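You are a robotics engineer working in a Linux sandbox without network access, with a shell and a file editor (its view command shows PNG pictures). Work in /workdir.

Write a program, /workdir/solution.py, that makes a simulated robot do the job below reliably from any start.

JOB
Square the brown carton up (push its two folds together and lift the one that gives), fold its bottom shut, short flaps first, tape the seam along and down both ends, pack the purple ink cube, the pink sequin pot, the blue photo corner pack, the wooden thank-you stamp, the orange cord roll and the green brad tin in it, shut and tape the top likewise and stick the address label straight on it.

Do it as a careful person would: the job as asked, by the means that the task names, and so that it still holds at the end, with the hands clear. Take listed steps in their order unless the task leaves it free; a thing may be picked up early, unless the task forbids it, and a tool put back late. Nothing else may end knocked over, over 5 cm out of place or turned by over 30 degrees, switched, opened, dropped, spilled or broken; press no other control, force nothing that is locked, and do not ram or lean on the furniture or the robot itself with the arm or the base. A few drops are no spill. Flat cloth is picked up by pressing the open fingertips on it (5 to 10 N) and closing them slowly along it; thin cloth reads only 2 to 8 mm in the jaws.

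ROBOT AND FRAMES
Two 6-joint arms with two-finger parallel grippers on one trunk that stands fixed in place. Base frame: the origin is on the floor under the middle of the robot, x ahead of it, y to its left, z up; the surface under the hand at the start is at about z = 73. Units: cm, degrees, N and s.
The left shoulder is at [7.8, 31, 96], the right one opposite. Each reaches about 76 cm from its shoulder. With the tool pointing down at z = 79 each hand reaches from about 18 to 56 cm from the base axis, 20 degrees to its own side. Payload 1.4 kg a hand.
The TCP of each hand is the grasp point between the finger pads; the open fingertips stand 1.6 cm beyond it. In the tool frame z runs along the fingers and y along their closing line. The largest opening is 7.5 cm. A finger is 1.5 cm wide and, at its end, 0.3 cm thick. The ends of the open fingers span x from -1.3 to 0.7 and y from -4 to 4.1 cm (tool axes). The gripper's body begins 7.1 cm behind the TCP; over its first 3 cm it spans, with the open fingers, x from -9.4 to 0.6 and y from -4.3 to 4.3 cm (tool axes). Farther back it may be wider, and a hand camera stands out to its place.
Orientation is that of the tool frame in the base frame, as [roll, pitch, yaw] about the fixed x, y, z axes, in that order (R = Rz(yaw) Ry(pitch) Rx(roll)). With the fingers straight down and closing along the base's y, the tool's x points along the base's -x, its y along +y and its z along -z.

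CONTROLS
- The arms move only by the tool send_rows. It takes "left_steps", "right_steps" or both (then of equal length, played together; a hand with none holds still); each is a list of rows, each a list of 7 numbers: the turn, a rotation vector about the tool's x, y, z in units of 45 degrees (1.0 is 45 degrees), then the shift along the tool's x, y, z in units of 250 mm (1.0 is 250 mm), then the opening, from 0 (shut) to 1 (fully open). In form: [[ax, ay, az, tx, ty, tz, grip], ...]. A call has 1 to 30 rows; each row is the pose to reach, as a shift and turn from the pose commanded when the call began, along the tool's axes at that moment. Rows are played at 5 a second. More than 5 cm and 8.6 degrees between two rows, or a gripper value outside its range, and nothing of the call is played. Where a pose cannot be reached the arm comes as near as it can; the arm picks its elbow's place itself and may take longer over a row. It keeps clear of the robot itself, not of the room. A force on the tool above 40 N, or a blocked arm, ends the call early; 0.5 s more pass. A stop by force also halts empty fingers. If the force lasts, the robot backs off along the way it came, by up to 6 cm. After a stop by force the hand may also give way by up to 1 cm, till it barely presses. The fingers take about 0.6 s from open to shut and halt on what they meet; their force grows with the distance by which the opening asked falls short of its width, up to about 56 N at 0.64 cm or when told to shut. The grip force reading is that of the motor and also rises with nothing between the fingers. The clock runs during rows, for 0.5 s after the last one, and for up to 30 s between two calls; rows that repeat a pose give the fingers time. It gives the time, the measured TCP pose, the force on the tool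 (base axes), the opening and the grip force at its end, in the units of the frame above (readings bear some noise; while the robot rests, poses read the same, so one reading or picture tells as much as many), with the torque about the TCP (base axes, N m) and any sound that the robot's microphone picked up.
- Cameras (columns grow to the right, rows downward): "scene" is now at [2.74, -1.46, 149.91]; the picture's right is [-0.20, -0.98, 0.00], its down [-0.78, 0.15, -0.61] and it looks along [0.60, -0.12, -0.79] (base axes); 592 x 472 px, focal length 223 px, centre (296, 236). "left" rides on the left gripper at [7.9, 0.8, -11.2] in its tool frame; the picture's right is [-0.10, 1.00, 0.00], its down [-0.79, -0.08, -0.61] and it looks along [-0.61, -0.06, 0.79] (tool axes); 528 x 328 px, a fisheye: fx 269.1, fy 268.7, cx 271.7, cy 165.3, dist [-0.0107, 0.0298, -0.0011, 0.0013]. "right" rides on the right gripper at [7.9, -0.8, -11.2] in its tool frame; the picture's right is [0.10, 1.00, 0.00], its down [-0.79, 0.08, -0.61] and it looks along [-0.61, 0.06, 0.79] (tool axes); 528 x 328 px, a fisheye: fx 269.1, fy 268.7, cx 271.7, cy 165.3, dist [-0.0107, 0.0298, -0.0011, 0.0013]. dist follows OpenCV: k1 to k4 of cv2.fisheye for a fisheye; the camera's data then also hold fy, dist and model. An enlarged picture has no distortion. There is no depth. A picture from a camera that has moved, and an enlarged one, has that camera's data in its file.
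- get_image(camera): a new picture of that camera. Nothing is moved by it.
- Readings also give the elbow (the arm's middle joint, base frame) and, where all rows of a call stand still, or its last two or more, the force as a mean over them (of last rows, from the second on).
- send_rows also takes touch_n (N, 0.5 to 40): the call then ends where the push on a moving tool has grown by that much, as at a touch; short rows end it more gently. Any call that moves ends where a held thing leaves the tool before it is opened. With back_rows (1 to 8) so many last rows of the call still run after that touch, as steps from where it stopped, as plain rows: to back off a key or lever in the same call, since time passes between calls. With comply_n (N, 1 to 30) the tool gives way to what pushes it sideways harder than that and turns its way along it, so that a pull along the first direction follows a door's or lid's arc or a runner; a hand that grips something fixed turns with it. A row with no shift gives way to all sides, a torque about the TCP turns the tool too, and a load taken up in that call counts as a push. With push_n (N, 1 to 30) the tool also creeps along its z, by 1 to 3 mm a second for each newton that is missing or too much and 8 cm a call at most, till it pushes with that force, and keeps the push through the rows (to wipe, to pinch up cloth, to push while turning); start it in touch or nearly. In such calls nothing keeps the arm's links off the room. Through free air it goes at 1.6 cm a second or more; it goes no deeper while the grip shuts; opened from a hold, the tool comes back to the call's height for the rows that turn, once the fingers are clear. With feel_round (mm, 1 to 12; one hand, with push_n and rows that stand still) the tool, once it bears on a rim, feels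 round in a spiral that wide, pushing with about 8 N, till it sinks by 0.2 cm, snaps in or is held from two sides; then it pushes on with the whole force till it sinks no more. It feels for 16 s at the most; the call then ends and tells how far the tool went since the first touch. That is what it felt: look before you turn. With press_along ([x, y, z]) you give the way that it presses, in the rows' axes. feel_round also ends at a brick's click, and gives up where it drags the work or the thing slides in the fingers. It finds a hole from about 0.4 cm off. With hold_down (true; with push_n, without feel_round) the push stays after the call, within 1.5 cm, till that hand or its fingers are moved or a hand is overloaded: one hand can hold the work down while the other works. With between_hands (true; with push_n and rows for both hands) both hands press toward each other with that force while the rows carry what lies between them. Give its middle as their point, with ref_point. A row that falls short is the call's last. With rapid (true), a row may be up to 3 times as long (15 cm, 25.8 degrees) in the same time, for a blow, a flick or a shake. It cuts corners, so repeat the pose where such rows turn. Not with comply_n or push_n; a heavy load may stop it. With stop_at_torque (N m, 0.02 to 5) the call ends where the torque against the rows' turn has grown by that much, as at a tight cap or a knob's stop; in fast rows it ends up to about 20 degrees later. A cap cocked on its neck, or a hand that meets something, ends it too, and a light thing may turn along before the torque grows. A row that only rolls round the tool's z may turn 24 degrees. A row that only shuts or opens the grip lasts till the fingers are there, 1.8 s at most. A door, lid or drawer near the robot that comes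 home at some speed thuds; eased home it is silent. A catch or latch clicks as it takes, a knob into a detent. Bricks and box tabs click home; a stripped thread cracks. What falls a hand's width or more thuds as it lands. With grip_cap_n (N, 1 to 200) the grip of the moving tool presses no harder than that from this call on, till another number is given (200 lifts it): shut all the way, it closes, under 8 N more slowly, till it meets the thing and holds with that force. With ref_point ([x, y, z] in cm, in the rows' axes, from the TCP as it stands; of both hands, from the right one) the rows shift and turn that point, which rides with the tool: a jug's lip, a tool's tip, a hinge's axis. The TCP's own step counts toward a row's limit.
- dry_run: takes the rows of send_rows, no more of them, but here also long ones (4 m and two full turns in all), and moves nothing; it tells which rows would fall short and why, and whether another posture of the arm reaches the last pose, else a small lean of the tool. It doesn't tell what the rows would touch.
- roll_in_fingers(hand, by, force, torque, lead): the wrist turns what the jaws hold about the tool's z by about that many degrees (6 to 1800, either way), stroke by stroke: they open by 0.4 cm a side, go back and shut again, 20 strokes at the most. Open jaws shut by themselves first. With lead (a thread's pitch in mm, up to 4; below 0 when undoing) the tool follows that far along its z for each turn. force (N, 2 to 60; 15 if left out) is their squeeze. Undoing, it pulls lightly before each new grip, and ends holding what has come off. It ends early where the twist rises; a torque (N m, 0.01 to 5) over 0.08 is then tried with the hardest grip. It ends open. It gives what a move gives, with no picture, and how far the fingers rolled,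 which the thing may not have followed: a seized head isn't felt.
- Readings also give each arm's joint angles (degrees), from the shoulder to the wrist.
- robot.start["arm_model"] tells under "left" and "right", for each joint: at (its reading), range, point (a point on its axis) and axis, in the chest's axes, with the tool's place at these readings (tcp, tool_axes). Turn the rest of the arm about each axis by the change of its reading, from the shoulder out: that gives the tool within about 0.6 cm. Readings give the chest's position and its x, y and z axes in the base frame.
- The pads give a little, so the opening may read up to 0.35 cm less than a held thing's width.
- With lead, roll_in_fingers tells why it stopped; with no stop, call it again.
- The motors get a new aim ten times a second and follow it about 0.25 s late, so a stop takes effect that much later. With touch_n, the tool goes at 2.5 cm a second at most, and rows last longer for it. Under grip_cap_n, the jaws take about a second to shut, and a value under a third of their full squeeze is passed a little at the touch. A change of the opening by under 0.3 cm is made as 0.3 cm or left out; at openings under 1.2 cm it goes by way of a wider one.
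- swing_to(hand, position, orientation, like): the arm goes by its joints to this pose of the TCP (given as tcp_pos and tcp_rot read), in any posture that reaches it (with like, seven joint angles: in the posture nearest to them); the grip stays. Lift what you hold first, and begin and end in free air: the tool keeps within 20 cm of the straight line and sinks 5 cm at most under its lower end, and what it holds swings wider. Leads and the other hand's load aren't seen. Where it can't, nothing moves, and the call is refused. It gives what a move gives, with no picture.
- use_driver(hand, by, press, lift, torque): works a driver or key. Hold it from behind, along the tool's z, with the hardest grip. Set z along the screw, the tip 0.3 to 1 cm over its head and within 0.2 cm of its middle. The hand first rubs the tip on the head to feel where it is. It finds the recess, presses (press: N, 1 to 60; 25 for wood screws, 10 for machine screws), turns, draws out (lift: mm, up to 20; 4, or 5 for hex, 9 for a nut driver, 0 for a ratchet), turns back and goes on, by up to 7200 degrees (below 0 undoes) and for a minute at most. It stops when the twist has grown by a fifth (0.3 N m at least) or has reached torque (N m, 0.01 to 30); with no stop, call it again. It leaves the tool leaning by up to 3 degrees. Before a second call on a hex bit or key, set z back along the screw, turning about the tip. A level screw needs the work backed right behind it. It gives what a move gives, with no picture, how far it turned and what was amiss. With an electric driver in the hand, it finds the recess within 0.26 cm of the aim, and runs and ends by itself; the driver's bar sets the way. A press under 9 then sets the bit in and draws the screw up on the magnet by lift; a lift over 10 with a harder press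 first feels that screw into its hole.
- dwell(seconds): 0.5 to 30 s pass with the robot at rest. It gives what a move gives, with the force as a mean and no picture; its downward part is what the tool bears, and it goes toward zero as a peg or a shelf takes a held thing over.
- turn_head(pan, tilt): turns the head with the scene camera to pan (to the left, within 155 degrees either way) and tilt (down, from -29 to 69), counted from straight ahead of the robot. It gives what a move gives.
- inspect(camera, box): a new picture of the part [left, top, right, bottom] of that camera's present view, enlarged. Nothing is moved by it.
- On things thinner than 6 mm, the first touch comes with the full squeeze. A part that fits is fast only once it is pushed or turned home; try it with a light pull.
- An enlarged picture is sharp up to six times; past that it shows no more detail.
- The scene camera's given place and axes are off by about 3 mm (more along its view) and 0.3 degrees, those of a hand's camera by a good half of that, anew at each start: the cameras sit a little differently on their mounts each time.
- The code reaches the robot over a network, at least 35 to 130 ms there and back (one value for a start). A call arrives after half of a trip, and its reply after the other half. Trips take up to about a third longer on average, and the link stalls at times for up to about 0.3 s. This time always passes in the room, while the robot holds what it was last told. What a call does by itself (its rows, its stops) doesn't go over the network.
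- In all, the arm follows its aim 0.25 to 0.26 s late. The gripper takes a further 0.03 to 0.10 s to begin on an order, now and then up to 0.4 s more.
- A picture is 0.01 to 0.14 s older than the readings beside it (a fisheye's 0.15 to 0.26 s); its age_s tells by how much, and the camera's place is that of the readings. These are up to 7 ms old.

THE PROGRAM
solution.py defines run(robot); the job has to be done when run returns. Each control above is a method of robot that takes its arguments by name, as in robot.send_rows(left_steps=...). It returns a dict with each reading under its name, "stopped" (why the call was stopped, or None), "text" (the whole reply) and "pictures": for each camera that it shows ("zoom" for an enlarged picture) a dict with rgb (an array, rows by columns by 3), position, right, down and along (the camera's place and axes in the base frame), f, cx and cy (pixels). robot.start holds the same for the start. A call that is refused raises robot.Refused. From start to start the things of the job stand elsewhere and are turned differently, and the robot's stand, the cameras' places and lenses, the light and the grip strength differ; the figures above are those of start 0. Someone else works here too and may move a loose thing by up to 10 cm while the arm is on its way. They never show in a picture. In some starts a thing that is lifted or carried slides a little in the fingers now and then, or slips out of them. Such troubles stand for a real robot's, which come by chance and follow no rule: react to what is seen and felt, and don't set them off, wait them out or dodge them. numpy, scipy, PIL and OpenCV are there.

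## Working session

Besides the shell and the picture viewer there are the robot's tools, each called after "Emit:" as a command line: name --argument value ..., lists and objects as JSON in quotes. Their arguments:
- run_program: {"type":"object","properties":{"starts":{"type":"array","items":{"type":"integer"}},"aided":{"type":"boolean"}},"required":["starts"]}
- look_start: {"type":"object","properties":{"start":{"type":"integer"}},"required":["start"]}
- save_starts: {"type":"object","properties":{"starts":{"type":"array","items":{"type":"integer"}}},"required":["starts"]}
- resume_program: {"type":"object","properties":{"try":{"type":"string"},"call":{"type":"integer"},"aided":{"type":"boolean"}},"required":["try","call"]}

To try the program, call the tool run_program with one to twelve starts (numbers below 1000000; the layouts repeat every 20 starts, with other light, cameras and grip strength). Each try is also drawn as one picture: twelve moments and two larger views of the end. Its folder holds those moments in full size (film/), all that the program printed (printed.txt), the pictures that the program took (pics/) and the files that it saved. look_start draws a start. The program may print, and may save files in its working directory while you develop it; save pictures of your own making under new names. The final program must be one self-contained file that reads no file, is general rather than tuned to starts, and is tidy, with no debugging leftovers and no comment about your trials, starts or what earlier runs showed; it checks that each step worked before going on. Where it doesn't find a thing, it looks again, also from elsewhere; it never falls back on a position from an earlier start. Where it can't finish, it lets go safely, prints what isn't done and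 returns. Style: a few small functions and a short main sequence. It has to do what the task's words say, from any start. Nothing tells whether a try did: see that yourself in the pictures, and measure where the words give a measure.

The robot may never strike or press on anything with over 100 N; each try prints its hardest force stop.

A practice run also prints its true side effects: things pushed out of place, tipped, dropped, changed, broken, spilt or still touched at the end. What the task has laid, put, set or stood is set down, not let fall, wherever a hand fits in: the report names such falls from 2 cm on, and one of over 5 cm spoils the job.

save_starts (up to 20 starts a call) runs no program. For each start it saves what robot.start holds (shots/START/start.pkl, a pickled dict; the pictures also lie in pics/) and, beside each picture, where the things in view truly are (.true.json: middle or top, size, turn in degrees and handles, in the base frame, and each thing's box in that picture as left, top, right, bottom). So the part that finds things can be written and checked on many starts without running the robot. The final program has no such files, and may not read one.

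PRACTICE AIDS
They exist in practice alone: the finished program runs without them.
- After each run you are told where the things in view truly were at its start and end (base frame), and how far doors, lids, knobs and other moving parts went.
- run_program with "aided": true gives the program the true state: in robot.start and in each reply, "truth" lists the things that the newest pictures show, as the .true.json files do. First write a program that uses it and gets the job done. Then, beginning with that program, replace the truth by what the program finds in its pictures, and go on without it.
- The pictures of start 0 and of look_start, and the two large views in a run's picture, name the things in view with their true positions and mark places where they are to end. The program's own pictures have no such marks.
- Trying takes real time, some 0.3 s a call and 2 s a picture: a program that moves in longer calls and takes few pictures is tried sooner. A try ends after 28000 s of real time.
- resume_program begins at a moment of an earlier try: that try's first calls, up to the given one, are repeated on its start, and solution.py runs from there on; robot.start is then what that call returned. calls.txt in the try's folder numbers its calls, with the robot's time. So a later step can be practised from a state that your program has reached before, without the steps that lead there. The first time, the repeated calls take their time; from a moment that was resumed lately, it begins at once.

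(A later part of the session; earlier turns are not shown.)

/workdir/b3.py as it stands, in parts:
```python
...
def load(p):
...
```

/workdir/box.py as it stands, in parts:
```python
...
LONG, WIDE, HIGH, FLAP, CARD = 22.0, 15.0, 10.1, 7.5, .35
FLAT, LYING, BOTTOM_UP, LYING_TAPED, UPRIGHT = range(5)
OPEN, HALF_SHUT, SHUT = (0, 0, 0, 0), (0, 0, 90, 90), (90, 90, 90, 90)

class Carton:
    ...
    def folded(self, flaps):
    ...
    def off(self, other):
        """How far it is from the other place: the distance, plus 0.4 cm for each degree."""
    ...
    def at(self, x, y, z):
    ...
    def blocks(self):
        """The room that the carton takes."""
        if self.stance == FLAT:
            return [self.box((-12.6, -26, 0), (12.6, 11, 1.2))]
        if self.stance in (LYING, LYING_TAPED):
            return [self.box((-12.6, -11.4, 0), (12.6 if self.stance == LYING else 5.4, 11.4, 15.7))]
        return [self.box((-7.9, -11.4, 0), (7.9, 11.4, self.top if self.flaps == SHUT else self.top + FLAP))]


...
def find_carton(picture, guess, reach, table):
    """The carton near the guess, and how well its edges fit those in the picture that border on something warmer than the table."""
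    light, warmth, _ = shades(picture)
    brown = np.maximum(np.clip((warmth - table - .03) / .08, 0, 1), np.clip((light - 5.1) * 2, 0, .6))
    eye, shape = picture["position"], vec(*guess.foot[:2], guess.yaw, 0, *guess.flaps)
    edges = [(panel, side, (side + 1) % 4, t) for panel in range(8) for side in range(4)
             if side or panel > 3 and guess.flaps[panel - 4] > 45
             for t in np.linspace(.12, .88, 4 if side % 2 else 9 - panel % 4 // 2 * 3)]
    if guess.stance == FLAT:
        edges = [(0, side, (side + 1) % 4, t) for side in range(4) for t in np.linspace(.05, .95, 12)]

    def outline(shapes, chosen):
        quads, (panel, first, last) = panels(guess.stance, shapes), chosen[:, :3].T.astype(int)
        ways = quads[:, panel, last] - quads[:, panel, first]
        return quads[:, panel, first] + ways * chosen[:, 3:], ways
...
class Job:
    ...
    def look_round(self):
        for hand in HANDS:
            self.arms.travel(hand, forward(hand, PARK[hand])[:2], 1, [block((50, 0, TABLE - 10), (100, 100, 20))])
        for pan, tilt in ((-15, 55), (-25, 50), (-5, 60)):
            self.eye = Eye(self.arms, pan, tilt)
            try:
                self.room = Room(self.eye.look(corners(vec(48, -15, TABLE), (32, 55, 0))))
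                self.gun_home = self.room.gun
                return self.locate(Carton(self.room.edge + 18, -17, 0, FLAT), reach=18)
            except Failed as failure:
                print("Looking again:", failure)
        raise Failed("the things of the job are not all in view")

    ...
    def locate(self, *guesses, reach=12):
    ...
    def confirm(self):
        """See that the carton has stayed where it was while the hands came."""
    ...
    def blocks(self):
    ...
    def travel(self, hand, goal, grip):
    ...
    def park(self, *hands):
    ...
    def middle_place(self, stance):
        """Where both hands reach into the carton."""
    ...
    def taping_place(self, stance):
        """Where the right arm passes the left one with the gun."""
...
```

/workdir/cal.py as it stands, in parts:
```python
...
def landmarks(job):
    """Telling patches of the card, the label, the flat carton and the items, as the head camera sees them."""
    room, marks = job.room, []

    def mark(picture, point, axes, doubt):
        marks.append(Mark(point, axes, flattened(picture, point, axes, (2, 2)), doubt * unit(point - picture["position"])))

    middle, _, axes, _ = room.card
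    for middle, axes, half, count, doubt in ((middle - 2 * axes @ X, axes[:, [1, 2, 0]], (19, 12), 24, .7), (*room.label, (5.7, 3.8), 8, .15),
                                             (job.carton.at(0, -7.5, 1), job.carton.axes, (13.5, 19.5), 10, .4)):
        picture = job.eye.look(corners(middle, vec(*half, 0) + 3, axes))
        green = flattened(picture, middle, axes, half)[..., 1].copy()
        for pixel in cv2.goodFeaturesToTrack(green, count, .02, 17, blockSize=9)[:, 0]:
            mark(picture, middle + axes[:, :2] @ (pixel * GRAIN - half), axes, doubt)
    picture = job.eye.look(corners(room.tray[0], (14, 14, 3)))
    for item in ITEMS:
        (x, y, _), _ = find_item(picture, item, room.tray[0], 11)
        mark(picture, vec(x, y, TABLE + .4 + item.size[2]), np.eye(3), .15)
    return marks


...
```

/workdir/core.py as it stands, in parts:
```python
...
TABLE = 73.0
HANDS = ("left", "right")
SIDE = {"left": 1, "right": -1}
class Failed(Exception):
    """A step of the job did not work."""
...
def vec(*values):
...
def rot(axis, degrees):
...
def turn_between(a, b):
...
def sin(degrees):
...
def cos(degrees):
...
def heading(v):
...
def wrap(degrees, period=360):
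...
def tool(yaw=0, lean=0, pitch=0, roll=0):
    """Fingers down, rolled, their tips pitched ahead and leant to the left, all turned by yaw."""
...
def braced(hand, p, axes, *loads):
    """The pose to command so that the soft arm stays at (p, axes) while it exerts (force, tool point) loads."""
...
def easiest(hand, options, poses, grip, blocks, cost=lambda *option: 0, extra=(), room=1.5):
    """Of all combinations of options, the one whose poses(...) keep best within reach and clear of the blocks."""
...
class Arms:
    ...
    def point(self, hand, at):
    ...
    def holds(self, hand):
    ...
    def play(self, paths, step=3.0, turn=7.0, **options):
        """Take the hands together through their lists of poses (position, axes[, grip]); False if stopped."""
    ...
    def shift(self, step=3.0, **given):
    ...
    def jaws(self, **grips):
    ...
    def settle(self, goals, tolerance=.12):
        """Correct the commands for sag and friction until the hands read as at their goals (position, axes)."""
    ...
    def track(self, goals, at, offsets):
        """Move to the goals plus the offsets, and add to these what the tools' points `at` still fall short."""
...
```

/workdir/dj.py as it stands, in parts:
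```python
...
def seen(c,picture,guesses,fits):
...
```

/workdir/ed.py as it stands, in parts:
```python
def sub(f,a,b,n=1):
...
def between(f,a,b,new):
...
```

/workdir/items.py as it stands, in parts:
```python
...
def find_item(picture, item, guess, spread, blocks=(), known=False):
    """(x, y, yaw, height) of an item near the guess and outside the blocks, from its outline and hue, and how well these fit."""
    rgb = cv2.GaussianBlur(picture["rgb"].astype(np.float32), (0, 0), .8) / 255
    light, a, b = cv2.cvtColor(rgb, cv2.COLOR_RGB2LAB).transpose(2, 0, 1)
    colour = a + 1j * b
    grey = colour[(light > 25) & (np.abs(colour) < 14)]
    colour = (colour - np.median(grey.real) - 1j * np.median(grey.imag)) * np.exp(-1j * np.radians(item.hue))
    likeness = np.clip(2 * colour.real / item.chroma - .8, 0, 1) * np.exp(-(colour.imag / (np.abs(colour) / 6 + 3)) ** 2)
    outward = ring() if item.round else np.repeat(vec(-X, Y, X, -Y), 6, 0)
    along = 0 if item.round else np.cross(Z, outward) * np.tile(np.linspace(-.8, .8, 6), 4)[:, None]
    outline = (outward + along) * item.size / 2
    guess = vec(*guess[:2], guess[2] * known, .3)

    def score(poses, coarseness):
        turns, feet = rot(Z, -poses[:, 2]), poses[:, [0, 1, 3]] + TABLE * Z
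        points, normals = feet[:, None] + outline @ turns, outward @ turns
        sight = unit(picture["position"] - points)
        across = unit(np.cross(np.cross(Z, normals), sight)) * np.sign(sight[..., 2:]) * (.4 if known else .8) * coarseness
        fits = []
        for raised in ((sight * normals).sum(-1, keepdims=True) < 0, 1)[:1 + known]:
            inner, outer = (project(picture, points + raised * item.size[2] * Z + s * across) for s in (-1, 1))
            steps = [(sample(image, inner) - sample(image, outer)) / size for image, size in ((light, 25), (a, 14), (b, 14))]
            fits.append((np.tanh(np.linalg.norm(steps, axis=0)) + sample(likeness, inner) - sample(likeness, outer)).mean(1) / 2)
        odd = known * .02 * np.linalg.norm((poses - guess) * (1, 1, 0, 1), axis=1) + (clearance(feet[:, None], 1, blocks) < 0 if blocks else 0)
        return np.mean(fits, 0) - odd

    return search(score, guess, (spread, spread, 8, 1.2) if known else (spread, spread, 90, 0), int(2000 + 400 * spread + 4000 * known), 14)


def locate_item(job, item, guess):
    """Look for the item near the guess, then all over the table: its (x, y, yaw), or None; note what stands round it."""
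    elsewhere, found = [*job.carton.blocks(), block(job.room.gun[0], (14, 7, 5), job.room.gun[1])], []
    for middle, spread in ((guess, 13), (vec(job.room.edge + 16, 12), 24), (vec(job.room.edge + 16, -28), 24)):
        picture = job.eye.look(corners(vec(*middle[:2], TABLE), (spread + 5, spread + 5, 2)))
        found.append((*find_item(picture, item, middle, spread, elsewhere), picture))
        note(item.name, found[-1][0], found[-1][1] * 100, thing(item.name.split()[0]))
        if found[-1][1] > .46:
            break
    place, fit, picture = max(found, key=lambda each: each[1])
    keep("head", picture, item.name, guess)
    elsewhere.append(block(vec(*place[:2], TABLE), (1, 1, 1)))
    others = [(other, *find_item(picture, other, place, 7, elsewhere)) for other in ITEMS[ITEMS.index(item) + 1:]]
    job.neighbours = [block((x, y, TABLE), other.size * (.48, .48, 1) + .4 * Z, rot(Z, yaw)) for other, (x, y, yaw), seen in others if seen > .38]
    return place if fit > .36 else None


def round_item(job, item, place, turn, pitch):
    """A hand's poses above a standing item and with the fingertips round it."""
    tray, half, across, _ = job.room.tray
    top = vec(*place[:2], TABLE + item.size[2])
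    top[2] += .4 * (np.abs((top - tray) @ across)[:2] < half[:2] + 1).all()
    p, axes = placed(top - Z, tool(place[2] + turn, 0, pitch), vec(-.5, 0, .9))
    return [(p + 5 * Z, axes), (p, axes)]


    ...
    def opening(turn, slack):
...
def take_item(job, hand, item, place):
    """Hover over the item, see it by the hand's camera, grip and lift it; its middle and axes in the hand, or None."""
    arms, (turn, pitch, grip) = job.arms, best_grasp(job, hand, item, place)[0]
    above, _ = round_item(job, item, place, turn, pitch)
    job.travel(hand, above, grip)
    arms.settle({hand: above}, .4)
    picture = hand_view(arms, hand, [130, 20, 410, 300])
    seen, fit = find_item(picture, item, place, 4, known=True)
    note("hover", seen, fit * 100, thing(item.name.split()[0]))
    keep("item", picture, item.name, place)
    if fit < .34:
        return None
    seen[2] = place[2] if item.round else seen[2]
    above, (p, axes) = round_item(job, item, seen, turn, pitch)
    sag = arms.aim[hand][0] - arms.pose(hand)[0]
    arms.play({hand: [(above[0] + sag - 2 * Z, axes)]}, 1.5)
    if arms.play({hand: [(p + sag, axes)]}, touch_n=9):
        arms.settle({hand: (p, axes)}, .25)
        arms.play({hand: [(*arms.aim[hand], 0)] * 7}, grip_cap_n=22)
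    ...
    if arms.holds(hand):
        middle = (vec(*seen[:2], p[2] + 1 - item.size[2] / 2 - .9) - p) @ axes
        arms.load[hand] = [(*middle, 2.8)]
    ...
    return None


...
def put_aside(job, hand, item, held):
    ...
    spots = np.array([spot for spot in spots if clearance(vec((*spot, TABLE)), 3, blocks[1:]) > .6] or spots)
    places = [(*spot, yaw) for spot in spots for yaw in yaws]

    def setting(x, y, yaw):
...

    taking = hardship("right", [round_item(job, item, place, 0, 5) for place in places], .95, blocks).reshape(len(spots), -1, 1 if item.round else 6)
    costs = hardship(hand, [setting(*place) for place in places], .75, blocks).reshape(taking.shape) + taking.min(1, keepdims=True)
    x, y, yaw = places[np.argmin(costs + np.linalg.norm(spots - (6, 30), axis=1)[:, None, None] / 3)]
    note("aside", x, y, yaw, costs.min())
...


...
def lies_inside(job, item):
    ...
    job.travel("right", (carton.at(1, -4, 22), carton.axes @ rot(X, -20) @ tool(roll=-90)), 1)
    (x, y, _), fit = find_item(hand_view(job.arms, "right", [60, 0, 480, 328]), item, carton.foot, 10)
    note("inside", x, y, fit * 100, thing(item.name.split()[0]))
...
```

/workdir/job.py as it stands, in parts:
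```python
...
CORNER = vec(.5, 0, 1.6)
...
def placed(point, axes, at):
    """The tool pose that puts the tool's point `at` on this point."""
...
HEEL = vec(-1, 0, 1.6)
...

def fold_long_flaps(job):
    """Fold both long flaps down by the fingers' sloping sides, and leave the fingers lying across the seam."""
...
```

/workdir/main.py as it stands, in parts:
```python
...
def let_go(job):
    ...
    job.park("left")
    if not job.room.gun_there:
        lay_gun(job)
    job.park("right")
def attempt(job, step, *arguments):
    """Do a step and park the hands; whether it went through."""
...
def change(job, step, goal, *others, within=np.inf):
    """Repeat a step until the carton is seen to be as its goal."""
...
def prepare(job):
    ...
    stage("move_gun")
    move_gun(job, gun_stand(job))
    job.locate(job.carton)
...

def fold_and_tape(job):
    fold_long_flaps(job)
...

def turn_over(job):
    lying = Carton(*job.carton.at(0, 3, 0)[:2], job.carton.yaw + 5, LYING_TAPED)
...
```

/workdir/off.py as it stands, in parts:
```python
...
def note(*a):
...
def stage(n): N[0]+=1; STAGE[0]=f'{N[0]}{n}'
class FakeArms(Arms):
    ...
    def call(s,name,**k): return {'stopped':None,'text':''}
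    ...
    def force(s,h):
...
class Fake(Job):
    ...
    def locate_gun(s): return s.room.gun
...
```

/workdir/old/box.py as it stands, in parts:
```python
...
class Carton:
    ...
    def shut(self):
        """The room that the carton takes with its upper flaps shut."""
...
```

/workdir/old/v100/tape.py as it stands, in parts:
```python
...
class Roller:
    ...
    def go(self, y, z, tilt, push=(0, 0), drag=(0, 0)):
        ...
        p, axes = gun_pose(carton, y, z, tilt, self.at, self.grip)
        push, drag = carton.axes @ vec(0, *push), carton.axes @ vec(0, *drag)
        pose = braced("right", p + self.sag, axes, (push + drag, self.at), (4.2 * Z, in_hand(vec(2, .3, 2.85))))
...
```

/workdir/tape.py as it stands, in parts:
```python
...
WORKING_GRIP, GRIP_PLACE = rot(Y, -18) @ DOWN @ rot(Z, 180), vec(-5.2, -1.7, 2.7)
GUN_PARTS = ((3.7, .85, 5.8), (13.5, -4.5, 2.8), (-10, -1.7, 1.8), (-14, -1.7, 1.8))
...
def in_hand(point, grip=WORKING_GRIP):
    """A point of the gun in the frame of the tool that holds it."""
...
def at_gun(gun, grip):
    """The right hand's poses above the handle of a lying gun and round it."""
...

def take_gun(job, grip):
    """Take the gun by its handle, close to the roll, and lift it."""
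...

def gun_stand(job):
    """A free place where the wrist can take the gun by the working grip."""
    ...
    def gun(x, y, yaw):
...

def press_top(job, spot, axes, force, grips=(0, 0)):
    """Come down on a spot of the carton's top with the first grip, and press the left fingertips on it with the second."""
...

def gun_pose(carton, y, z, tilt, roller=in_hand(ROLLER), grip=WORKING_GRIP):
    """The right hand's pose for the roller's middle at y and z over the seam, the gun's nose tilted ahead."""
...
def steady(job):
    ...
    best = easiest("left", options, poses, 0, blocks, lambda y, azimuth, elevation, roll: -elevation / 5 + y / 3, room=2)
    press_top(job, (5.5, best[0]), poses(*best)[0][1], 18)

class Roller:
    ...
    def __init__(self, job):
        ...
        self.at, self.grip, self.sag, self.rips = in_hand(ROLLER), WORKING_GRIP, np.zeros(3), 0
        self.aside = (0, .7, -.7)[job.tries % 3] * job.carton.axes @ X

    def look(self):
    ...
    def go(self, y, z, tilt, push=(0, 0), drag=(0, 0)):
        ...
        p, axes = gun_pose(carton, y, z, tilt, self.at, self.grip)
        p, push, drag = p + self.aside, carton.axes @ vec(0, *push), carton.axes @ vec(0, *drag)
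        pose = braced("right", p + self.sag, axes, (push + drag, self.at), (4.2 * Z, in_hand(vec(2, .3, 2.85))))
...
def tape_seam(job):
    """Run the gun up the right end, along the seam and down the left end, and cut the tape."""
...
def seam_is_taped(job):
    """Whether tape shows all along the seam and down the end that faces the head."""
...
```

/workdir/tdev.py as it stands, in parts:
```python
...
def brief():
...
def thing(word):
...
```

View /tmp/m.png

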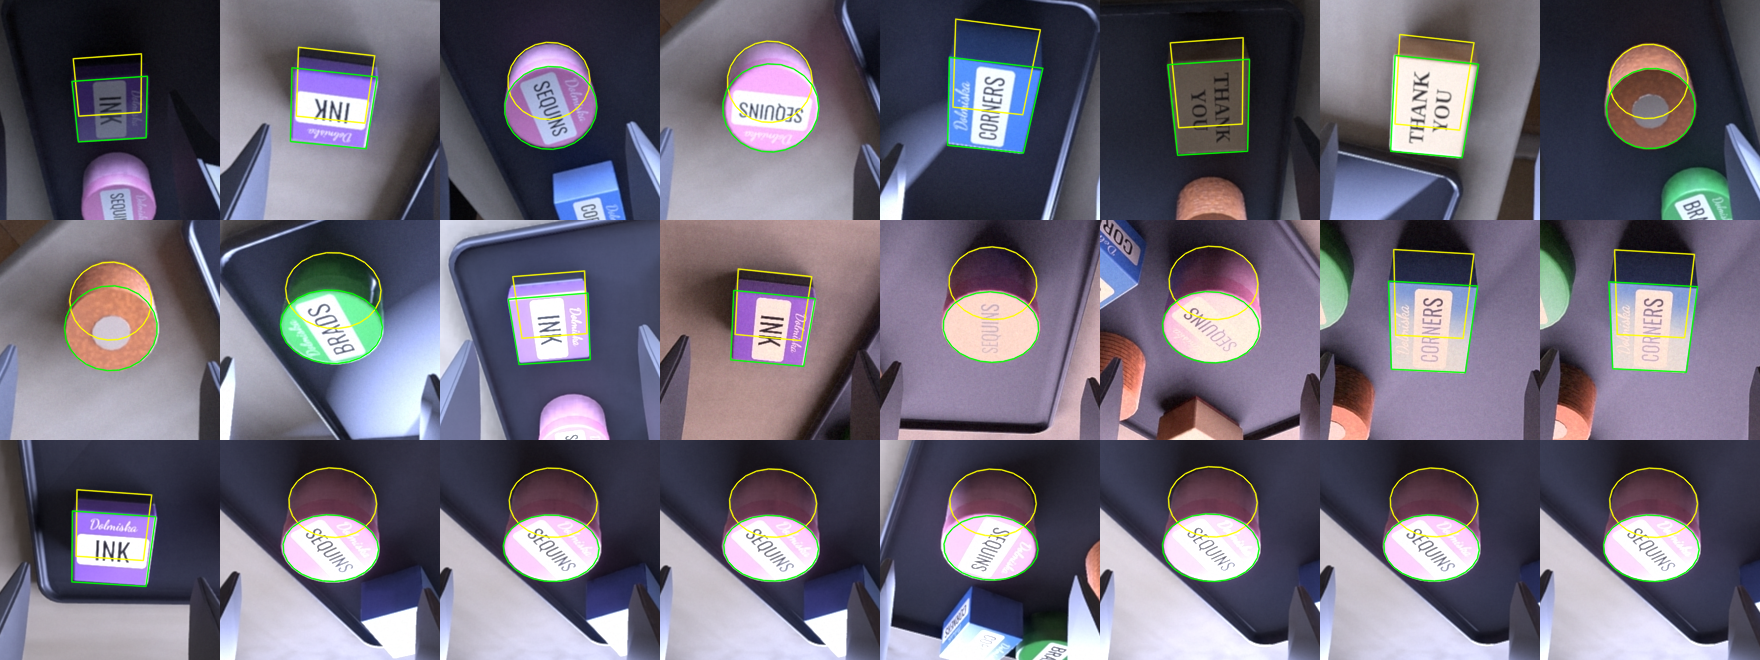

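```bash
cd /workdir; mkdir -p old/v101; cp core.py cam.py see.py box.py job.py tape.py items.py label.py cal.py main.py off.py old/v101/; cat off.py; cat label.py
```

```text
"""offline reach check: python3 off.py [-v] [layouts]"""
import inspect,sys,builtins,pickle,re,os
os.environ['OMP_NUM_THREADS']='1'
src=open('solution.py').read(); G={}; exec(src,G); globals().update({k:v for k,v in G.items() if k!='__name__'})
LOG=[]; V='-v' in sys.argv
def note(*a):
    if not isinstance(a[0],str): return
    if a[0]=='easiest':
        if inspect.stack()[2].function=='best_grasp' and a[1]=='right': return
        if a[4]<5 or a[6]<.6 or V or inspect.stack()[2].function=='steady': LOG.append(f'{STAGE[0]}/{inspect.stack()[2].function}: easiest {a[1][0]} {tuple(map(float,a[2]))} m{a[4]:.0f} g{a[6]:.1f}')
    elif a[0]=='aside' and a[4]>15: LOG.append(f'{STAGE[0]}: aside {a[1:]}')
    elif a[0]=='TIGHT way' and a[3] not in (0,23) and a[2]<0: LOG.append(f'{STAGE[0]}: tight {a[1]} {a[2]:.1f} @{a[3]}')
WORST={}; N=[0]
def stage(n): N[0]+=1; STAGE[0]=f'{N[0]}{n}'
class FakeArms(Arms):
    def __init__(s):
        s.aim={h:forward(h,PARK[h])[:2] for h in HANDS}; s.grip=dict.fromkeys(HANDS,1.); s.load=dict.fromkeys(HANDS,()); s.reading={'text':''}; s.n=0
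    def call(s,name,**k): return {'stopped':None,'text':''}
    def pose(s,h):
        f=sys._getframe(1)
        while f and f.f_code.co_name not in('meet_folds','press_top','go'): f=f.f_back
        p,R=s.aim[h]
        if f and f.f_code.co_name=='meet_folds' and h=='right' and 'free' in f.f_locals: s.n+=1; return p-J.carton.axes@Y*(.7 if s.n>12 else 0),R
        if f and f.f_code.co_name=='press_top' and 'push' in f.f_locals and h=='left': return f.f_locals['p'],f.f_locals['axes']
        if f and f.f_code.co_name=='go' and 'pose' in f.f_locals: return f.f_locals['p'],f.f_locals['axes']
        return p,R
    def opening(s,h): return 2.2
    def heard(s,x): return 1
    def force(s,h):
        f=sys._getframe(1); n=f.f_code.co_name
        if n=='press_top': return Z*f.f_locals['push']*1.2
        if n=='squeeze': return Y*SIDE[h]*(9 if f.f_locals['depth']>.3 else 0)
        if n=='pop_open': return -Y*6
        if n=='carry_open': return Z*6
        if n=='lean_over': return Z*7
        if n=='fold_long_flaps' and 'flap' in f.f_locals: return f.f_locals['flap']*np.interp(f.f_locals['angle'], (0, 10, 25, 60, 90), (3, 9, 9, 1, -1))
        return np.zeros(3)
    def touch_down(s,h,at,reach=3): s.shift(**{h:-.9*Z}); return s.point(h,at)[2]
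def check_rows(rows):
    B={}; Q={}; who=[f.function for f in inspect.stack()[2:6] if f.function not in('shift','jaws','track','settle','travel','go','squeeze')][0]; st=STAGE[0]+'/'+who
    for h in HANDS:
        r=rows.get(h,[(*A.aim[h],A.grip[h])]); q,m=inverse(h,np.array([x[0] for x in r]),np.array([x[1] for x in r]))
        if h in rows:
            k=(st,h[0]+' margin'); i=m.argmin()
            if m[i]<WORST.get(k,(2,))[0]: WORST[k]=(m[i],r[i][0].round(),q[i].round())
        B[h]=balls(h,q,r[-1][2]); Q[h]=q
        if h in rows:
            bl=J.room.blocks(); g=clearance(*balls(h,q,r[-1][2]),bl); k=(st,h[0]+' room'); i=g.argmin()
            if g[i]<WORST.get(k,(.3,))[0] and who!='take_gun': WORST[k]=(g[i],r[i][0].round(),int(np.argmin([clearance(*balls(h,q[i],r[-1][2]),[b]) for b in bl])))
    D=np.linalg.norm(B['left'][0][:,:,None]-B['right'][0][:,None],axis=-1)-B['left'][1][:,None]-B['right'][1]
    dg=9
    if len(A.load['right'])==4:
        p,R,_=forward('right',Q['right']); gp=np.array([in_hand(vec(3.7+2.8*cos(a),.85+2.8*sin(a),2.85),J.gun_grip) for a in range(0,360,45)]+[in_hand(vec(x,y,2.85),J.gun_grip) for x,y in((13.5,-4.5),(11,-3),(-10,-1.7),(-14,-1.7))])
        gp=p[:,None]+np.einsum('tij,kj->tki',R,gp); dg=(np.linalg.norm(B['left'][0][:,:,None]-gp[:,None],axis=-1)-B['left'][1][:,None]-3).min()
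    for nm,d,lim in (('arms',min(D[:,-8:].min(),D[:,:,-8:].min()),4.5),('hands',D.min(),3),('gun',dg,2)):
        k=(st,nm)
        if d<WORST.get(k,(lim,))[0]: WORST[k]=(d,A.aim['left'][0].round(),A.aim['right'][0].round())
class FakeEye:
    def look(s,p): return J.pic
class Fake(Job):
    def __init__(s): s.tries=0
    def look_round(s): pass
    def see_carton(s,g,reach): return g[0]
    def locate_gun(s): return s.room.gun
def locate_item(job,item,guess):
    job.neighbours=[]
    if guess is not job.room.tray[0]: return vec(*guess)
    t=[t for k,t in job.truth.items() if item.name.split()[0] in k and 'size' in t][0]; yaw=t['yaw']+90*(t['size'][0]>t['size'][1]+.3)
    return vec(*t['centre'][:2],wrap(yaw,180))
def calibrate(job):
    marks=landmarks(job)
    for h in HANDS:
        for q in survey_postures(job,h,marks): job.travel(h,forward(h,q)[:2],1)
        job.park(h)
def fhl(job,axes): return job.arms.point('left',TIP)+axes@X*(LABEL[0]-PINCHED),axes
def lab(job):
    lay_label(job,take_label(job)); press_label(job)
for k in ('state','show','brief','wall_angle','keep','thing','true_roller'): G[k]=lambda *a,**k:''
G.update(extra=lambda r:[],note=note,check_rows=check_rows,stage=stage,locate_item=locate_item,calibrate=calibrate if '-c' in sys.argv else lambda j:0,hand_view=lambda *a:0,find_held_label=fhl,
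   find_label=lambda p,g,s,f=find_label:J.room.label if hasattr(J,'room') else f(p,g,s),seam_is_taped=lambda j:True,left_behind=lambda j:[])
_fi=find_item; G['find_item']=lambda pic,item,place,spread,*a,**k:(vec(*place),1) if spread==4 else _fi(pic,item,place,spread,*a)
Roller.look=lambda s:0
def one(i):
    global J,A
    d=pickle.load(open(f'rooms/r{i}.pkl','rb')); J=Fake(); J.arms=A=FakeArms(); J.room=Room(d['pic']); J.truth=d['truth']; J.pic=d['pic']; J.eye=FakeEye(); J.gun_home=J.room.gun
    J.carton,fit=find_carton(d['pic'],Carton(J.room.edge+18,-17,0,FLAT),18,J.room.warmth)
    LOG.clear(); WORST.clear(); N[0]=0; out=[f'== layout {i} edge {J.room.edge} flat {J.carton.foot[:2]} {J.carton.yaw:.0f} fit {fit:.2f}']
    for name,f in STEPS:
        stage(f.__name__)
        try: (lab if f is stick_label else f)(J)
        except Failed as e: LOG.append(f'{name}: FAILED {e}'); break
    out+=['   '+l for l in LOG]+['   '+' '.join(map(str,(*k,round(v[0],1),*v[1:]))) for k,v in WORST.items()]
    return '\n'.join(out)
from multiprocessing import Pool
with Pool(2) as p:
    for o in p.imap(one,[int(a) for a in sys.argv[1:] if a.isdigit()] or range(20)): print(o,flush=True)
from items import *


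# ---------------------------------------------------------------- the label

LABEL, PINCHED = vec(11.4, 7.6, 0), 1.7
LABEL_LINE = -3.2


def take_label(job):
    """Pinch the label's free end and peel it off its feeder; the axes of that end in the hand."""
    arms, (middle, along) = job.arms, job.room.label
    picture = job.eye.look(corners(middle, (18, 18, 2)))
    middle, along = job.room.label = find_label(picture, vec(*middle[:2], heading(along @ X)), (11, 11, 20))

    def poses(slope, twist):
        axes = along @ tool(twist, 0, 90 - slope, -90)
        return [placed(middle + along @ vec(PINCHED - LABEL[0] / 2 - back, 0, z), axes, TIP) for back, z in ((4, 0), (0, 0), (4, 8))]

    slope, twist = easiest("left", ((15, 20, 25, 30, 35), (0, -10, -20)), poses, .45, job.blocks(), lambda slope, twist: slope - twist)
    before, at, lifted = poses(slope, twist)
    job.travel("left", before, .45)
    arms.settle({"left": before})
    arms.shift(1, left=at[0] - before[0])
    arms.jaws(left=0)
    note("pinched", thing("address"), arms.point("left", TIP), arms.force("left"))
    arms.shift(1, left=lifted[0] - at[0])
    note("lifted", thing("address"), arms.point("left", TIP))
    return at[1].T @ along @ rot(Z, twist) @ rot(Y, slope) @ rot(Z, -twist)


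def find_held_label(job, axes):
    """The far end and the axes of the label that hangs from the left fingers with about these axes, or None."""
    pinch, steps = job.arms.point("left", TIP), np.linspace(0, 1, 12)[:, None]
    length = LABEL[0] - PINCHED
    picture = job.eye.look(corners(pinch + axes @ X * length / 2, (9, 9, 5)))
    coolness = -shades(picture)[1] / .15
    outlines = [(coolness, vec(1, s * LABEL[1] / 2, 0) + steps * (length - 1.5) * X, s * Y[None]) for s in (1, -1)]
    outlines.append((coolness, vec(length, -3.4, 0) + steps * 6.8 * Y, X[None]))
    pinch, axes, fit = fit_pose(picture, outlines, pinch, axes, (2.5, 2.5, .3, 12, 12, 12))
    note("held label", pinch + axes @ X * (length - 5.7), heading(axes @ X), heading(axes @ Y) - 90, np.degrees(np.arccos(axes[2, 2])), thing("address"))
    return (pinch + axes @ X * length, axes) if fit > .4 else None


def lay_label(job, held):
    """Touch the top with the label's far end and lower the pinched one; whether there was a label in the hand."""
    arms, carton = job.arms, job.carton
    along, goal = carton.axes @ rot(Z, -90), carton.at(LABEL_LINE, -LABEL[0] / 2, carton.top)
    above = placed(goal + along @ vec(-7.2, 0, 9.3), along @ rot(Y, 27) @ held.T, TIP)
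    job.travel("left", (above[0] + 4 * Z, above[1]), 0)
    arms.shift(1.5, left=-4 * Z)
    arms.settle({"left": above})
    seen = find_held_label(job, along @ rot(Y, 43))
    if seen:
        end, label = seen
        turn = rot(Z, carton.yaw - heading(label @ Y))
        (p, axes), pinch = arms.aim["left"], arms.point("left", TIP)
        span, hand = turn @ (pinch - end) @ along, turn @ (p - pinch)
        first = heading(vec(-span[0], span[2]))
        arc = [goal + hand + along @ rot(Y, slope - first) @ span for slope in np.linspace(first, 5, 6)]
        arms.play({"left": [(p, turn @ axes) for p in [arc[0] + 2 * Z] + arc]}, .8)
        note("laid", thing("address"), goal - 5.7 * along @ X, heading(along @ X), arms.force("left"), arms.point("left", TIP) - goal)
    return bool(seen)


def press_label(job):
    """Hold the label down with a right fingertip while the left hand lets go; then press it on all along."""
    arms, carton = job.arms, job.carton

    def poses(lean, pitch):
        return [placed(carton.at(LABEL_LINE, y, carton.top + 3), tool(carton.yaw, lean, pitch), TIP) for y in (0, -4.4, 4.4)]

    above = poses(*easiest("right", ((35, 25), (0, 8, 16, 24)), poses, 0, job.blocks(), lambda lean, pitch: pitch / 3 - lean))[0]
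    job.travel("right", above, 0)
    arms.settle({"right": (above[0] - 1.5 * Z, above[1])})
    arms.touch_down("right", CORNER)
    arms.shift(right=-.5 * Z)
    note("pressed", thing("address"), arms.force("right"))
    arms.jaws(left=.15)
    arms.shift(.6, left=carton.axes @ vec(0, 4.5, 2.2))
    note("let go", thing("address"), arms.force("left"))
    job.park("left")
    p, axes = arms.aim["right"]
    dabs = [(p + carton.axes @ vec(0, y, z), axes) for y in (0, 2.2, 4.4, -2.2, -4.4) for z in (3.5, 1, 0, 0, 0, 3.5)]
    arms.play({"right": dabs[4:]}, 1.5)
    job.park("right")


def stick_label(job):
    job.locate(job.carton)
    for _ in range(3):
        if lay_label(job, take_label(job)):
            break
        job.arms.jaws(left=.3)
        job.park("left")
    else:
        raise Failed("the label does not come off its feeder")
    press_label(job)
    job.locate(job.carton)
    carton = job.carton
    middle = carton.at(LABEL_LINE, 0, carton.top)
    picture = job.eye.look(corners(middle, (12, 14, 1)))
    place, fit = find_rectangle(picture, -shades(picture)[1] / .15, middle[2], LABEL[:2] / 2, vec(*middle[:2], carton.yaw - 90), (4, 4, 20))
    note("label", place, fit * 100, thing("address"))
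    if fit < .4 or abs(place[2] - carton.yaw + 90) > 8:
        raise Failed("the label is not straight on the top")
```

```bash
cd /workdir; python3 - <<'E'
from ed import *
# ---- carton states
sub('box.py','OPEN, HALF_SHUT, SHUT = (0, 0, 0, 0), (0, 0, 90, 90), (90, 90, 90, 90)','OPEN, HALF_SHUT, AJAR, SHUT = (0, 0, 0, 0), (0, 0, 90, 90), (50, 50, 90, 90), (90, 90, 90, 90)')
sub('box.py','self.top if self.flaps == SHUT else self.top + FLAP))]','self.top + FLAP * cos(min(self.flaps))))]')
sub('box.py','if side or panel > 3 and guess.flaps[panel - 4] > 45','if side or panel > 3 and guess.flaps[panel - 4]')
sub('box.py','self.gun_home = self.room.gun','self.gun_home = self.gun_stand = self.room.gun')
# ---- long flaps
between('job.py','def fold_long_flaps(job):','\0' ,'''def fold_long_flaps(job, goal):
    """Fold both long flaps down by the fingers' sloping sides, in an order that keeps the carton from sliding."""
    arms, carton = job.arms, job.carton

    def pose(hand, angle, axes, above=0):
        slope = min(26 if hand == "left" else 50, 90 - angle)
        x = (WIDE + CARD) / 2 - FLAP * sin(angle) + 2.1 * cos(slope)
        z = carton.top + FLAP * cos(angle) - 2.1 * sin(slope) + above
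        return placed(carton.at(SIDE[hand] * x, SIDE[hand] * 2.5, z), axes, HEEL)

    def right(lean, pitch):
        return [pose("right", angle, tool(carton.yaw, lean, pitch), 3) for angle in (-10, 90)]

    axes = {"left": tool(carton.yaw, -48, 0, 168), "right": tool(carton.yaw, *easiest(
        "right", ((0, 8, 16), range(-8, 13, 4)), right, 0, job.room.blocks(), lambda lean, pitch: 2.5 * abs(pitch + 4) - lean))}

    def poses(far, near, above=0):
        return {"left": pose("left", far, axes["left"], above), "right": pose("right", near, axes["right"], above)}

    for hand, above in poses(-10, -10, 3).items():
        job.travel(hand, above, 0)
    tips, offsets = dict.fromkeys(HANDS, HEEL), dict.fromkeys(HANDS, np.zeros(3))
    arms.track(poses(-10, -10, 1.5), tips, offsets)
    for angles in zip((-10, -4, 1, 6, 11, 16, 21, 25, 27, 28, 28, 28, 29, 32, 38, 45, 53, 62, 71, 80, 87, 90),
                      (-10, -4, 1, 6, 11, 17, 23, 29, 35, 41, 47, 53, 59, 65, 70, 74, 78, 82, 85, 88, 90, 90)):
        before = dict(offsets)
        arms.track(poses(*angles), tips, offsets)
        for hand, angle in zip(HANDS, angles):
            if angle > (55 if hand == "left" else 0):
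                x, _, z = (arms.point(hand, HEEL) - carton.at(0, 0, carton.top)) @ carton.axes
                reached = min(angle, max(40, heading(vec(z, (WIDE + CARD) / 2 - SIDE[hand] * x))))
                flap = carton.axes @ vec(-SIDE[hand] * sin(reached), 0, cos(reached))
                excess = arms.force(hand) @ flap - np.interp(angle, (0, 10, 25, 60, 90), (5, 11, 11, 4, 2))
                outward = (offsets[hand] - before[hand]) @ flap
                offsets[hand] = offsets[hand] + flap * (min(max(outward, excess / 14), .5) - outward)
        note(angles, *[arms.force(h) @ carton.axes for h in HANDS], *[(arms.point(h, HEEL) - poses(*angles)[h][0] - axes[h] @ HEEL) @ carton.axes for h in HANDS], brief())
        if max(np.linalg.norm(arms.force(hand)) for hand in HANDS) > 25:
            if min(angles) < 70:
                raise Failed("the long flaps do not fold")
            break
    arms.call("dwell", seconds=20)
    for far, near, above in ((65, 80, .5), (45, 60, 1), (30, 35, 2)):
        arms.play(({hand: [pose] for hand, pose in poses(far, near, above).items()}), 1.5)
        note("back", arms.force("left"), arms.force("right"), brief())
    job.carton = goal
''') if False else None
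s=open('job.py').read(); s=s[:s.index('def fold_long_flaps(job):')]
s+='''def fold_long_flaps(job, goal):
    """Fold both long flaps down by the fingers' sloping sides, at a pace for each that keeps the carton from sliding."""
    arms, carton = job.arms, job.carton

    def pose(hand, angle, axes, above=0):
        slope = min(26 if hand == "left" else 50, 90 - angle)
        x = (WIDE + CARD) / 2 - FLAP * sin(angle) + 2.1 * cos(slope)
        z = carton.top + FLAP * cos(angle) - 2.1 * sin(slope) + above
        return placed(carton.at(SIDE[hand] * x, SIDE[hand] * 2.5, z), axes, HEEL)

    def right(lean, pitch):
        return [pose("right", angle, tool(carton.yaw, lean, pitch), 3) for angle in (-10, 90)]

    axes = {"left": tool(carton.yaw, -48, 0, 168), "right": tool(carton.yaw, *easiest(
        "right", ((0, 8, 16), range(-8, 13, 4)), right, 0, job.room.blocks(), lambda lean, pitch: 2.5 * abs(pitch + 4) - lean))}

    def poses(far, near, above=0):
        return {"left": pose("left", far, axes["left"], above), "right": pose("right", near, axes["right"], above)}

    for hand, above in poses(-10, -10, 3).items():
        job.travel(hand, above, 0)
    tips, offsets = dict.fromkeys(HANDS, HEEL), dict.fromkeys(HANDS, np.zeros(3))
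    arms.track(poses(-10, -10, 1.5), tips, offsets)
    for angles in zip((-10, -4, 1, 6, 11, 16, 21, 25, 27, 28, 28, 28, 29, 32, 38, 45, 53, 62, 71, 80, 87, 90),
                      (-10, -4, 1, 6, 11, 17, 23, 29, 35, 41, 47, 53, 59, 65, 70, 74, 78, 82, 85, 88, 90, 90)):
        before = dict(offsets)
        arms.track(poses(*angles), tips, offsets)
        for hand, angle in zip(HANDS, angles):
            if angle > (55 if hand == "left" else 0):
                x, _, z = (arms.point(hand, HEEL) - carton.at(0, 0, carton.top)) @ carton.axes
                reached = min(angle, max(40, heading(vec(z, (WIDE + CARD) / 2 - SIDE[hand] * x))))
                flap = carton.axes @ vec(-SIDE[hand] * sin(reached), 0, cos(reached))
                excess = arms.force(hand) @ flap - np.interp(angle, (0, 10, 25, 60, 90), (5, 11, 11, 4, 2))
                outward = (offsets[hand] - before[hand]) @ flap
                offsets[hand] = offsets[hand] + flap * (min(max(outward, excess / 14), .5) - outward)
        note(angles, *[arms.force(h) @ carton.axes for h in HANDS], *[(arms.point(h, HEEL) - poses(*angles)[h][0] - axes[h] @ HEEL) @ carton.axes for h in HANDS], brief())
        if max(np.linalg.norm(arms.force(hand)) for hand in HANDS) > 25:
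            if min(angles) < 70:
                raise Failed("the long flaps do not fold")
            break
    arms.call("dwell", seconds=20)
    for way_back in ((80, 85, .5), (62, 65, 1), (40, 40, 2)):
        arms.play({hand: [back] for hand, back in poses(*way_back).items()}, 1.5)
        note("back", arms.force("left"), arms.force("right"), brief())
    job.carton = goal
'''
open('job.py','w').write(s)
# ---- gun
between('tape.py','def take_gun(job, grip):','def gun_stand(job):','''def take_gun(job, grip, lean=0):
    """Take the gun by its handle, close to the roll, and lift it; whether it is in the hand."""
    arms = job.arms
    above, down = at_gun(job.room.gun, rot(X, lean) @ grip)
    job.travel("right", above, .8)
    arms.settle({"right": above})
    if arms.shift(1.5, right=down[0] - above[0], touch_n=15):
        arms.jaws(right=0)
    note("gun", arms.opening("right"), arms.force("right"), thing("tape gun"), job.room.gun[0], heading(job.room.gun[1] @ X))
    if arms.holds("right") and arms.opening("right") < 2.7 and arms.shift(1, right=4 * Z) and arms.shift(1.5, right=4 * Z):
        job.gun_grip, job.room.gun_there = grip, False
        arms.load["right"] = [(*in_hand(vec(x, y, 2.85), grip), radius) for x, y, radius in GUN_PARTS]
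        return True
    arms.jaws(right=.8)
    arms.shift(right=5 * Z)
    job.park("right")
    return False


def lay_gun(job, place):
    """Put the gun down at this place, if it is still in the hand."""
    arms = job.arms
    above, (p, axes) = at_gun(place, job.gun_grip)
    if arms.holds("right"):
        job.travel("right", (p + 8 * Z, axes), 0)
    if arms.holds("right"):
        arms.play({"right": [(p + 4.5 * Z, axes)]}, 1.5)
        arms.play({"right": [(p, axes)]}, .5, touch_n=15)
        arms.jaws(right=.7)
        arms.play({"right": [above]}, 1.5)
        job.room.gun = place
    job.room.gun_there, arms.load["right"] = True, ()
    job.park("right")


def move_gun(job, goal):
    """Bring the gun to the goal from wherever it lies; if the wrist does not turn that far, by way of the gun's stand."""
    places = [goal] + [(job.gun_stand[0], rot(Z, yaw)) for yaw in range(-150, 181, 30)]
    grips = [(pitch, 0) for pitch in range(12, 43, 6)] + [(pitch, 180) for pitch in range(-42, 19, 6)]

    def poses(place, grip, lean):
        return at_gun(job.room.gun, tool(0, lean, *grip)) + at_gun(places[place], tool(0, 0, *grip))

    def cost(place, grip, lean):
        return (place and 100 + turn_between(places[place][1], goal[1]) / 3) + abs(grip[0] - 18) / 3 + grip[1] / 20 + 2 * abs(lean)

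    for _ in range(8):
        origin, axes = job.locate_gun()
        if np.linalg.norm(origin - goal[0]) < 2.5 and turn_between(axes, goal[1]) < 8:
            return
        place, grip, lean = easiest("right", (range(len(places)), grips, range(-30, 31, 10)), poses, .8, job.blocks()[:1] + job.carton.blocks(), cost)
        if take_gun(job, tool(0, 0, *grip), lean):
            lay_gun(job, places[place])
    raise Failed("the tape gun does not get to its place")


''')
sub('tape.py','def gun_stand(job):','def find_stand(job):')
between('tape.py','def press_top(','def gun_pose(','''def hover(job, pose, grip):
    """Bring the left hand to this pose from above; how far its command then lies off."""
    arms = job.arms
    job.travel("left", (pose[0] + 2 * Z, pose[1]), grip)
    arms.play({"left": [pose]}, 1.5)
    arms.settle({"left": pose})
    return arms.aim["left"][0] - pose[0]


def press_top(job, p, axes, force, push=0):
    """Press the left fingertips on the carton's top in this pose, with a push that grows until the force is felt."""
    arms, carton = job.arms, job.carton
    for _ in range(8):
        arms.play({"left": [braced("left", p, axes, (-push * Z, CORNER))]}, 1)
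        note("press", push, (arms.point("left", CORNER) - carton.at(0, 0, carton.top)) @ carton.axes, arms.force("left"), brief())
        if abs(arms.force("left")[2] - force) < 2:
            break
        push += np.clip(.7 * (force - arms.force("left")[2]), -5, 7)
    if not -2 < arms.point("left", CORNER)[2] - TABLE - carton.top < 1:
        raise Failed("the long flaps do not lie flat")


def release(job, by):
    arms = job.arms
    p, axes = arms.pose("left")
    arms.play({"left": [(p + Z, axes), (p + by, axes)]}, 1.5)


def hold_seam(job):
    """Set a left fingertip on each long flap, bring them down together and hold them shut."""
    arms, carton = job.arms, job.carton

    def poses(y, lean, angles=(0, 90)):
        return [placed(carton.at(0, y, carton.top + 5.8 * cos(angle)), tool(carton.yaw, -lean, 0, 90), CORNER) for angle in angles]

    best = easiest("left", ((5.5, 7), range(34, 63, 4)), poses, 1, job.room.blocks(), lambda y, lean: y * 3 + lean / 4)
    sag = hover(job, poses(*best)[0], 1)
    job.confirm()
    for angle, push in ((45, 0), (55, 2), (63, 5), (72, 8), (81, 10), (90, 12)):
        (p, axes), = poses(*best, [angle])
        arms.play({"left": [braced("left", p + sag, axes, (-push * Z, CORNER))]}, 1)
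        arms.jaws(left=(WIDE + CARD - 11.6 * sin(angle)) / 7.5)
        note(angle, (arms.point("left", CORNER) - carton.at(0, 0, carton.top)) @ carton.axes, arms.force("left"), arms.opening("left"), brief())
    press_top(job, p + sag, axes, 23, push)


''')
sub('tape.py','''    press_top(job, (5.5, best[0]), poses(*best)[0][1], 18)''','''    p, axes = poses(*best)[0]
    press_top(job, p + hover(job, (p + 1.3 * Z, axes), 0), axes, 18)''')
sub('tape.py','''        self.aside = (0, .7, -.7)[job.tries % 3] * job.carton.axes @ X
''','')
sub('tape.py','p, push, drag = p + self.aside, carton.axes @ vec(0, *push), carton.axes @ vec(0, *drag)','push, drag = carton.axes @ vec(0, *push), carton.axes @ vec(0, *drag)')
# ---- main
sub('main.py','''    if not job.room.gun_there:
        lay_gun(job)''','''    if not job.room.gun_there:
        lay_gun(job, job.gun_stand)''')
sub('main.py','''    move_gun(job, gun_stand(job))''','''    job.gun_stand = find_stand(job)
    move_gun(job, job.gun_stand)''')
between('main.py','def fold_and_tape(job):','def turn_over(job):','''def hold_and_tape(job):
    hold_seam(job)
    stage("gun")
    if not take_gun(job, WORKING_GRIP):
        raise Failed("the tape gun does not come into the hand")
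    stage("tape")
    tape_seam(job)
    lay_gun(job, job.gun_stand)


def seal(job):
    """Shut the carton's upper end, short flaps first, and tape it."""
    stance, job.first_end = job.carton.stance, 0
    change(job, slide, job.middle_place(stance), within=6)
    change(job, fold_short_flaps, job.carton.folded(HALF_SHUT))
    change(job, slide, job.taping_place(stance), within=3)
    change(job, fold_long_flaps, job.carton.folded(AJAR))
    for job.tries in range(8):
        move_gun(job, job.gun_stand)
        done = attempt(job, hold_and_tape)
        job.locate(job.carton.folded(SHUT), job.carton.folded(AJAR))
        if done and seam_is_taped(job):
            return
    raise Failed("the seam is not taped")


''')
# ---- items
sub('cal.py','(x, y, _), _ = find_item(picture, item, room.tray[0], 11)','(x, y, *_), _ = find_item(picture, item, room.tray[0], 11)')
sub('items.py','for other, (x, y, yaw), seen in others','for other, (x, y, yaw, _), seen in others')
sub('items.py','''    tray, half, across, _ = job.room.tray
    top = vec(*place[:2], TABLE + item.size[2])
    top[2] += .4 * (np.abs((top - tray) @ across)[:2] < half[:2] + 1).all()
    p, axes = placed(top - Z, tool(place[2] + turn, 0, pitch), vec(-.5, 0, .9))''','''    x, y, yaw, height = place
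    p, axes = placed(vec(x, y, TABLE + height + item.size[2] - 1), tool(yaw + turn, 0, pitch), vec(-.5, 0, .9))''')
s=open('items.py').read().replace('round_item(job, item','round_item(item'); open('items.py','w').write(s)
sub('items.py','middle = (vec(*seen[:2], p[2] + 1 - item.size[2] / 2 - .9) - p) @ axes','middle = (vec(*seen[:2], TABLE + seen[3] + item.size[2] / 2) - p) @ axes')
sub('items.py','places = [(*spot, yaw) for spot in spots for yaw in yaws]','places = [(*spot, yaw, 0) for spot in spots for yaw in yaws]')
sub('items.py','[setting(*place) for place in places]','[setting(*place[:3]) for place in places]')
sub('items.py','x, y, yaw = places[np.argmin','x, y, yaw, _ = places[np.argmin')
sub('items.py','(x, y, _), fit = find_item(hand_view','(x, y, *_), fit = find_item(hand_view')
sub('items.py','its (x, y, yaw), or None','its place, or None')
sub('items.py','guess = vec(*guess[:2], guess[2] * known, .3)','guess = vec(*guess[:2], guess[2] if known else 0, .3)')
# ---- offline
sub('off.py',"return vec(*guess)\n","return vec(*guess,0)\n")
sub('off.py',"wrap(yaw,180))","wrap(yaw,180),.4)")
sub('off.py',"J.gun_home=J.room.gun","J.gun_home=J.gun_stand=J.room.gun")
sub('off.py',"if n=='fold_long_flaps' and 'flap' in f.f_locals:","if n=='fold_long_flaps' and 'flap' in f.f_locals and 'angle' in f.f_locals:")
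sub('off.py',"tuple(map(float,a[2]))","str(a[2]).replace('np.float64','')")
E
cat ed.py; ./mk.sh t4.py; time python3 off.py 0 1 16 2>&1 | cut -c1-200
```

```text
def sub(f,a,b,n=1):
    s=open(f).read(); assert s.count(a)>=1,(f,a); open(f,'w').write(s.replace(a,b) if n==0 else s.replace(a,b,n))
def between(f,a,b,new):
    s=open(f).read(); i=s.index(a); j=s.index(b,i) if b else len(s); open(f,'w').write(s[:i]+new+s[j:])
== layout 0 edge 37.05 flat [ 56.02 -20.12] 5 fit 0.86
   5square_up/make_room: easiest l (16, 50, 0) m8 g0.1
   9slide/slide: easiest l (40, 6) m3 g12.0
   13tape/steady: easiest l (8.5, -60, 20, -90) m39 g0.4
   31tape/steady: easiest l (8.5, -60, 20, -90) m39 g0.4
   5square_up/touch_down l room 0.2 [53. -8. 74.] 0
   5square_up/make_room l room 0.2 [53. -8. 74.] 0
   8fold_short_flaps/fold_short_flaps hands 1.6 [45. -8. 93.] [ 48. -21.  93.]
   10fold_long_flaps/fold_long_flaps hands 2.7 [ 53. -10.  98.] [ 43. -25.  98.]
   10fold_long_flaps/park hands 2.7 [ 50. -12.  99.] [ 45. -24.  98.]
   13tape/tape_seam gun 0.9 [44. -5. 85.] [ 35.  -0. 105.]
   26fold_short_flaps/fold_short_flaps hands 1.6 [44. -7. 80.] [ 49. -22.  80.]
   28fold_long_flaps/fold_long_flaps hands 2.5 [ 51. -11.  90.] [ 47. -23.  87.]
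   31tape/tape_seam gun 0.8 [44. -5. 78.] [35. -0. 97.]
== layout 1 edge 25.8 flat [ 41.01 -13.07] -16 fit 0.86
   13tape/steady: easiest l (6, -110, 20, -120) m20 g0.6
   31tape/steady: easiest l (6, -110, 20, -120) m20 g0.6
   8fold_short_flaps/fold_short_flaps hands 1.6 [41. -9. 93.] [ 41. -22.  93.]
   10fold_long_flaps/fold_long_flaps hands 2.7 [ 44. -12.  97.] [ 41. -23.  94.]
   10fold_long_flaps/park hands 2.7 [ 44. -12.  99.] [ 39. -24.  99.]
   26fold_short_flaps/fold_short_flaps hands 1.7 [41. -9. 85.] [ 41. -22.  85.]
   31tape/release l room 0.2 [44. -4. 84.] 7
   31tape/park l room 0.2 [44. -4. 84.] 7
== layout 16 edge 20.05 flat [ 33.1  -10.14] 6 fit 0.87
   13tape/steady: easiest l (6, -110, 20, -120) m20 g0.6
   21pack/best_grasp: easiest l (-90, 0, 2.6) m42 g-0.9
   22pack/best_grasp: easiest l (-150, -10, 2.6) m40 g0.4
   23pack/best_grasp: easiest l (150, -10, 2.6) m24 g0.5
   31tape/steady: easiest l (6, -110, 20, -120) m20 g0.6
   8fold_short_flaps/fold_short_flaps hands 1.6 [41. -9. 93.] [ 41. -22.  93.]
   10fold_long_flaps/fold_long_flaps hands 2.7 [ 44. -12.  97.] [ 41. -23.  94.]
   10fold_long_flaps/park hands 2.7 [ 44. -12.  99.] [ 39. -24.  99.]
   21pack/take_item l room -0.5 [22. 12. 81.] 1
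   26fold_short_flaps/fold_short_flaps hands 1.7 [41. -7. 80.] [ 41. -24.  80.]
   33tidy_up/lay_gun r room -0.4 [ 30. -45.  80.] 1
   33tidy_up/park r room 0.0 [ 29. -45.  81.] 1
real	0m32.676s
user	0m48.755s
sys	0m0.680s
```

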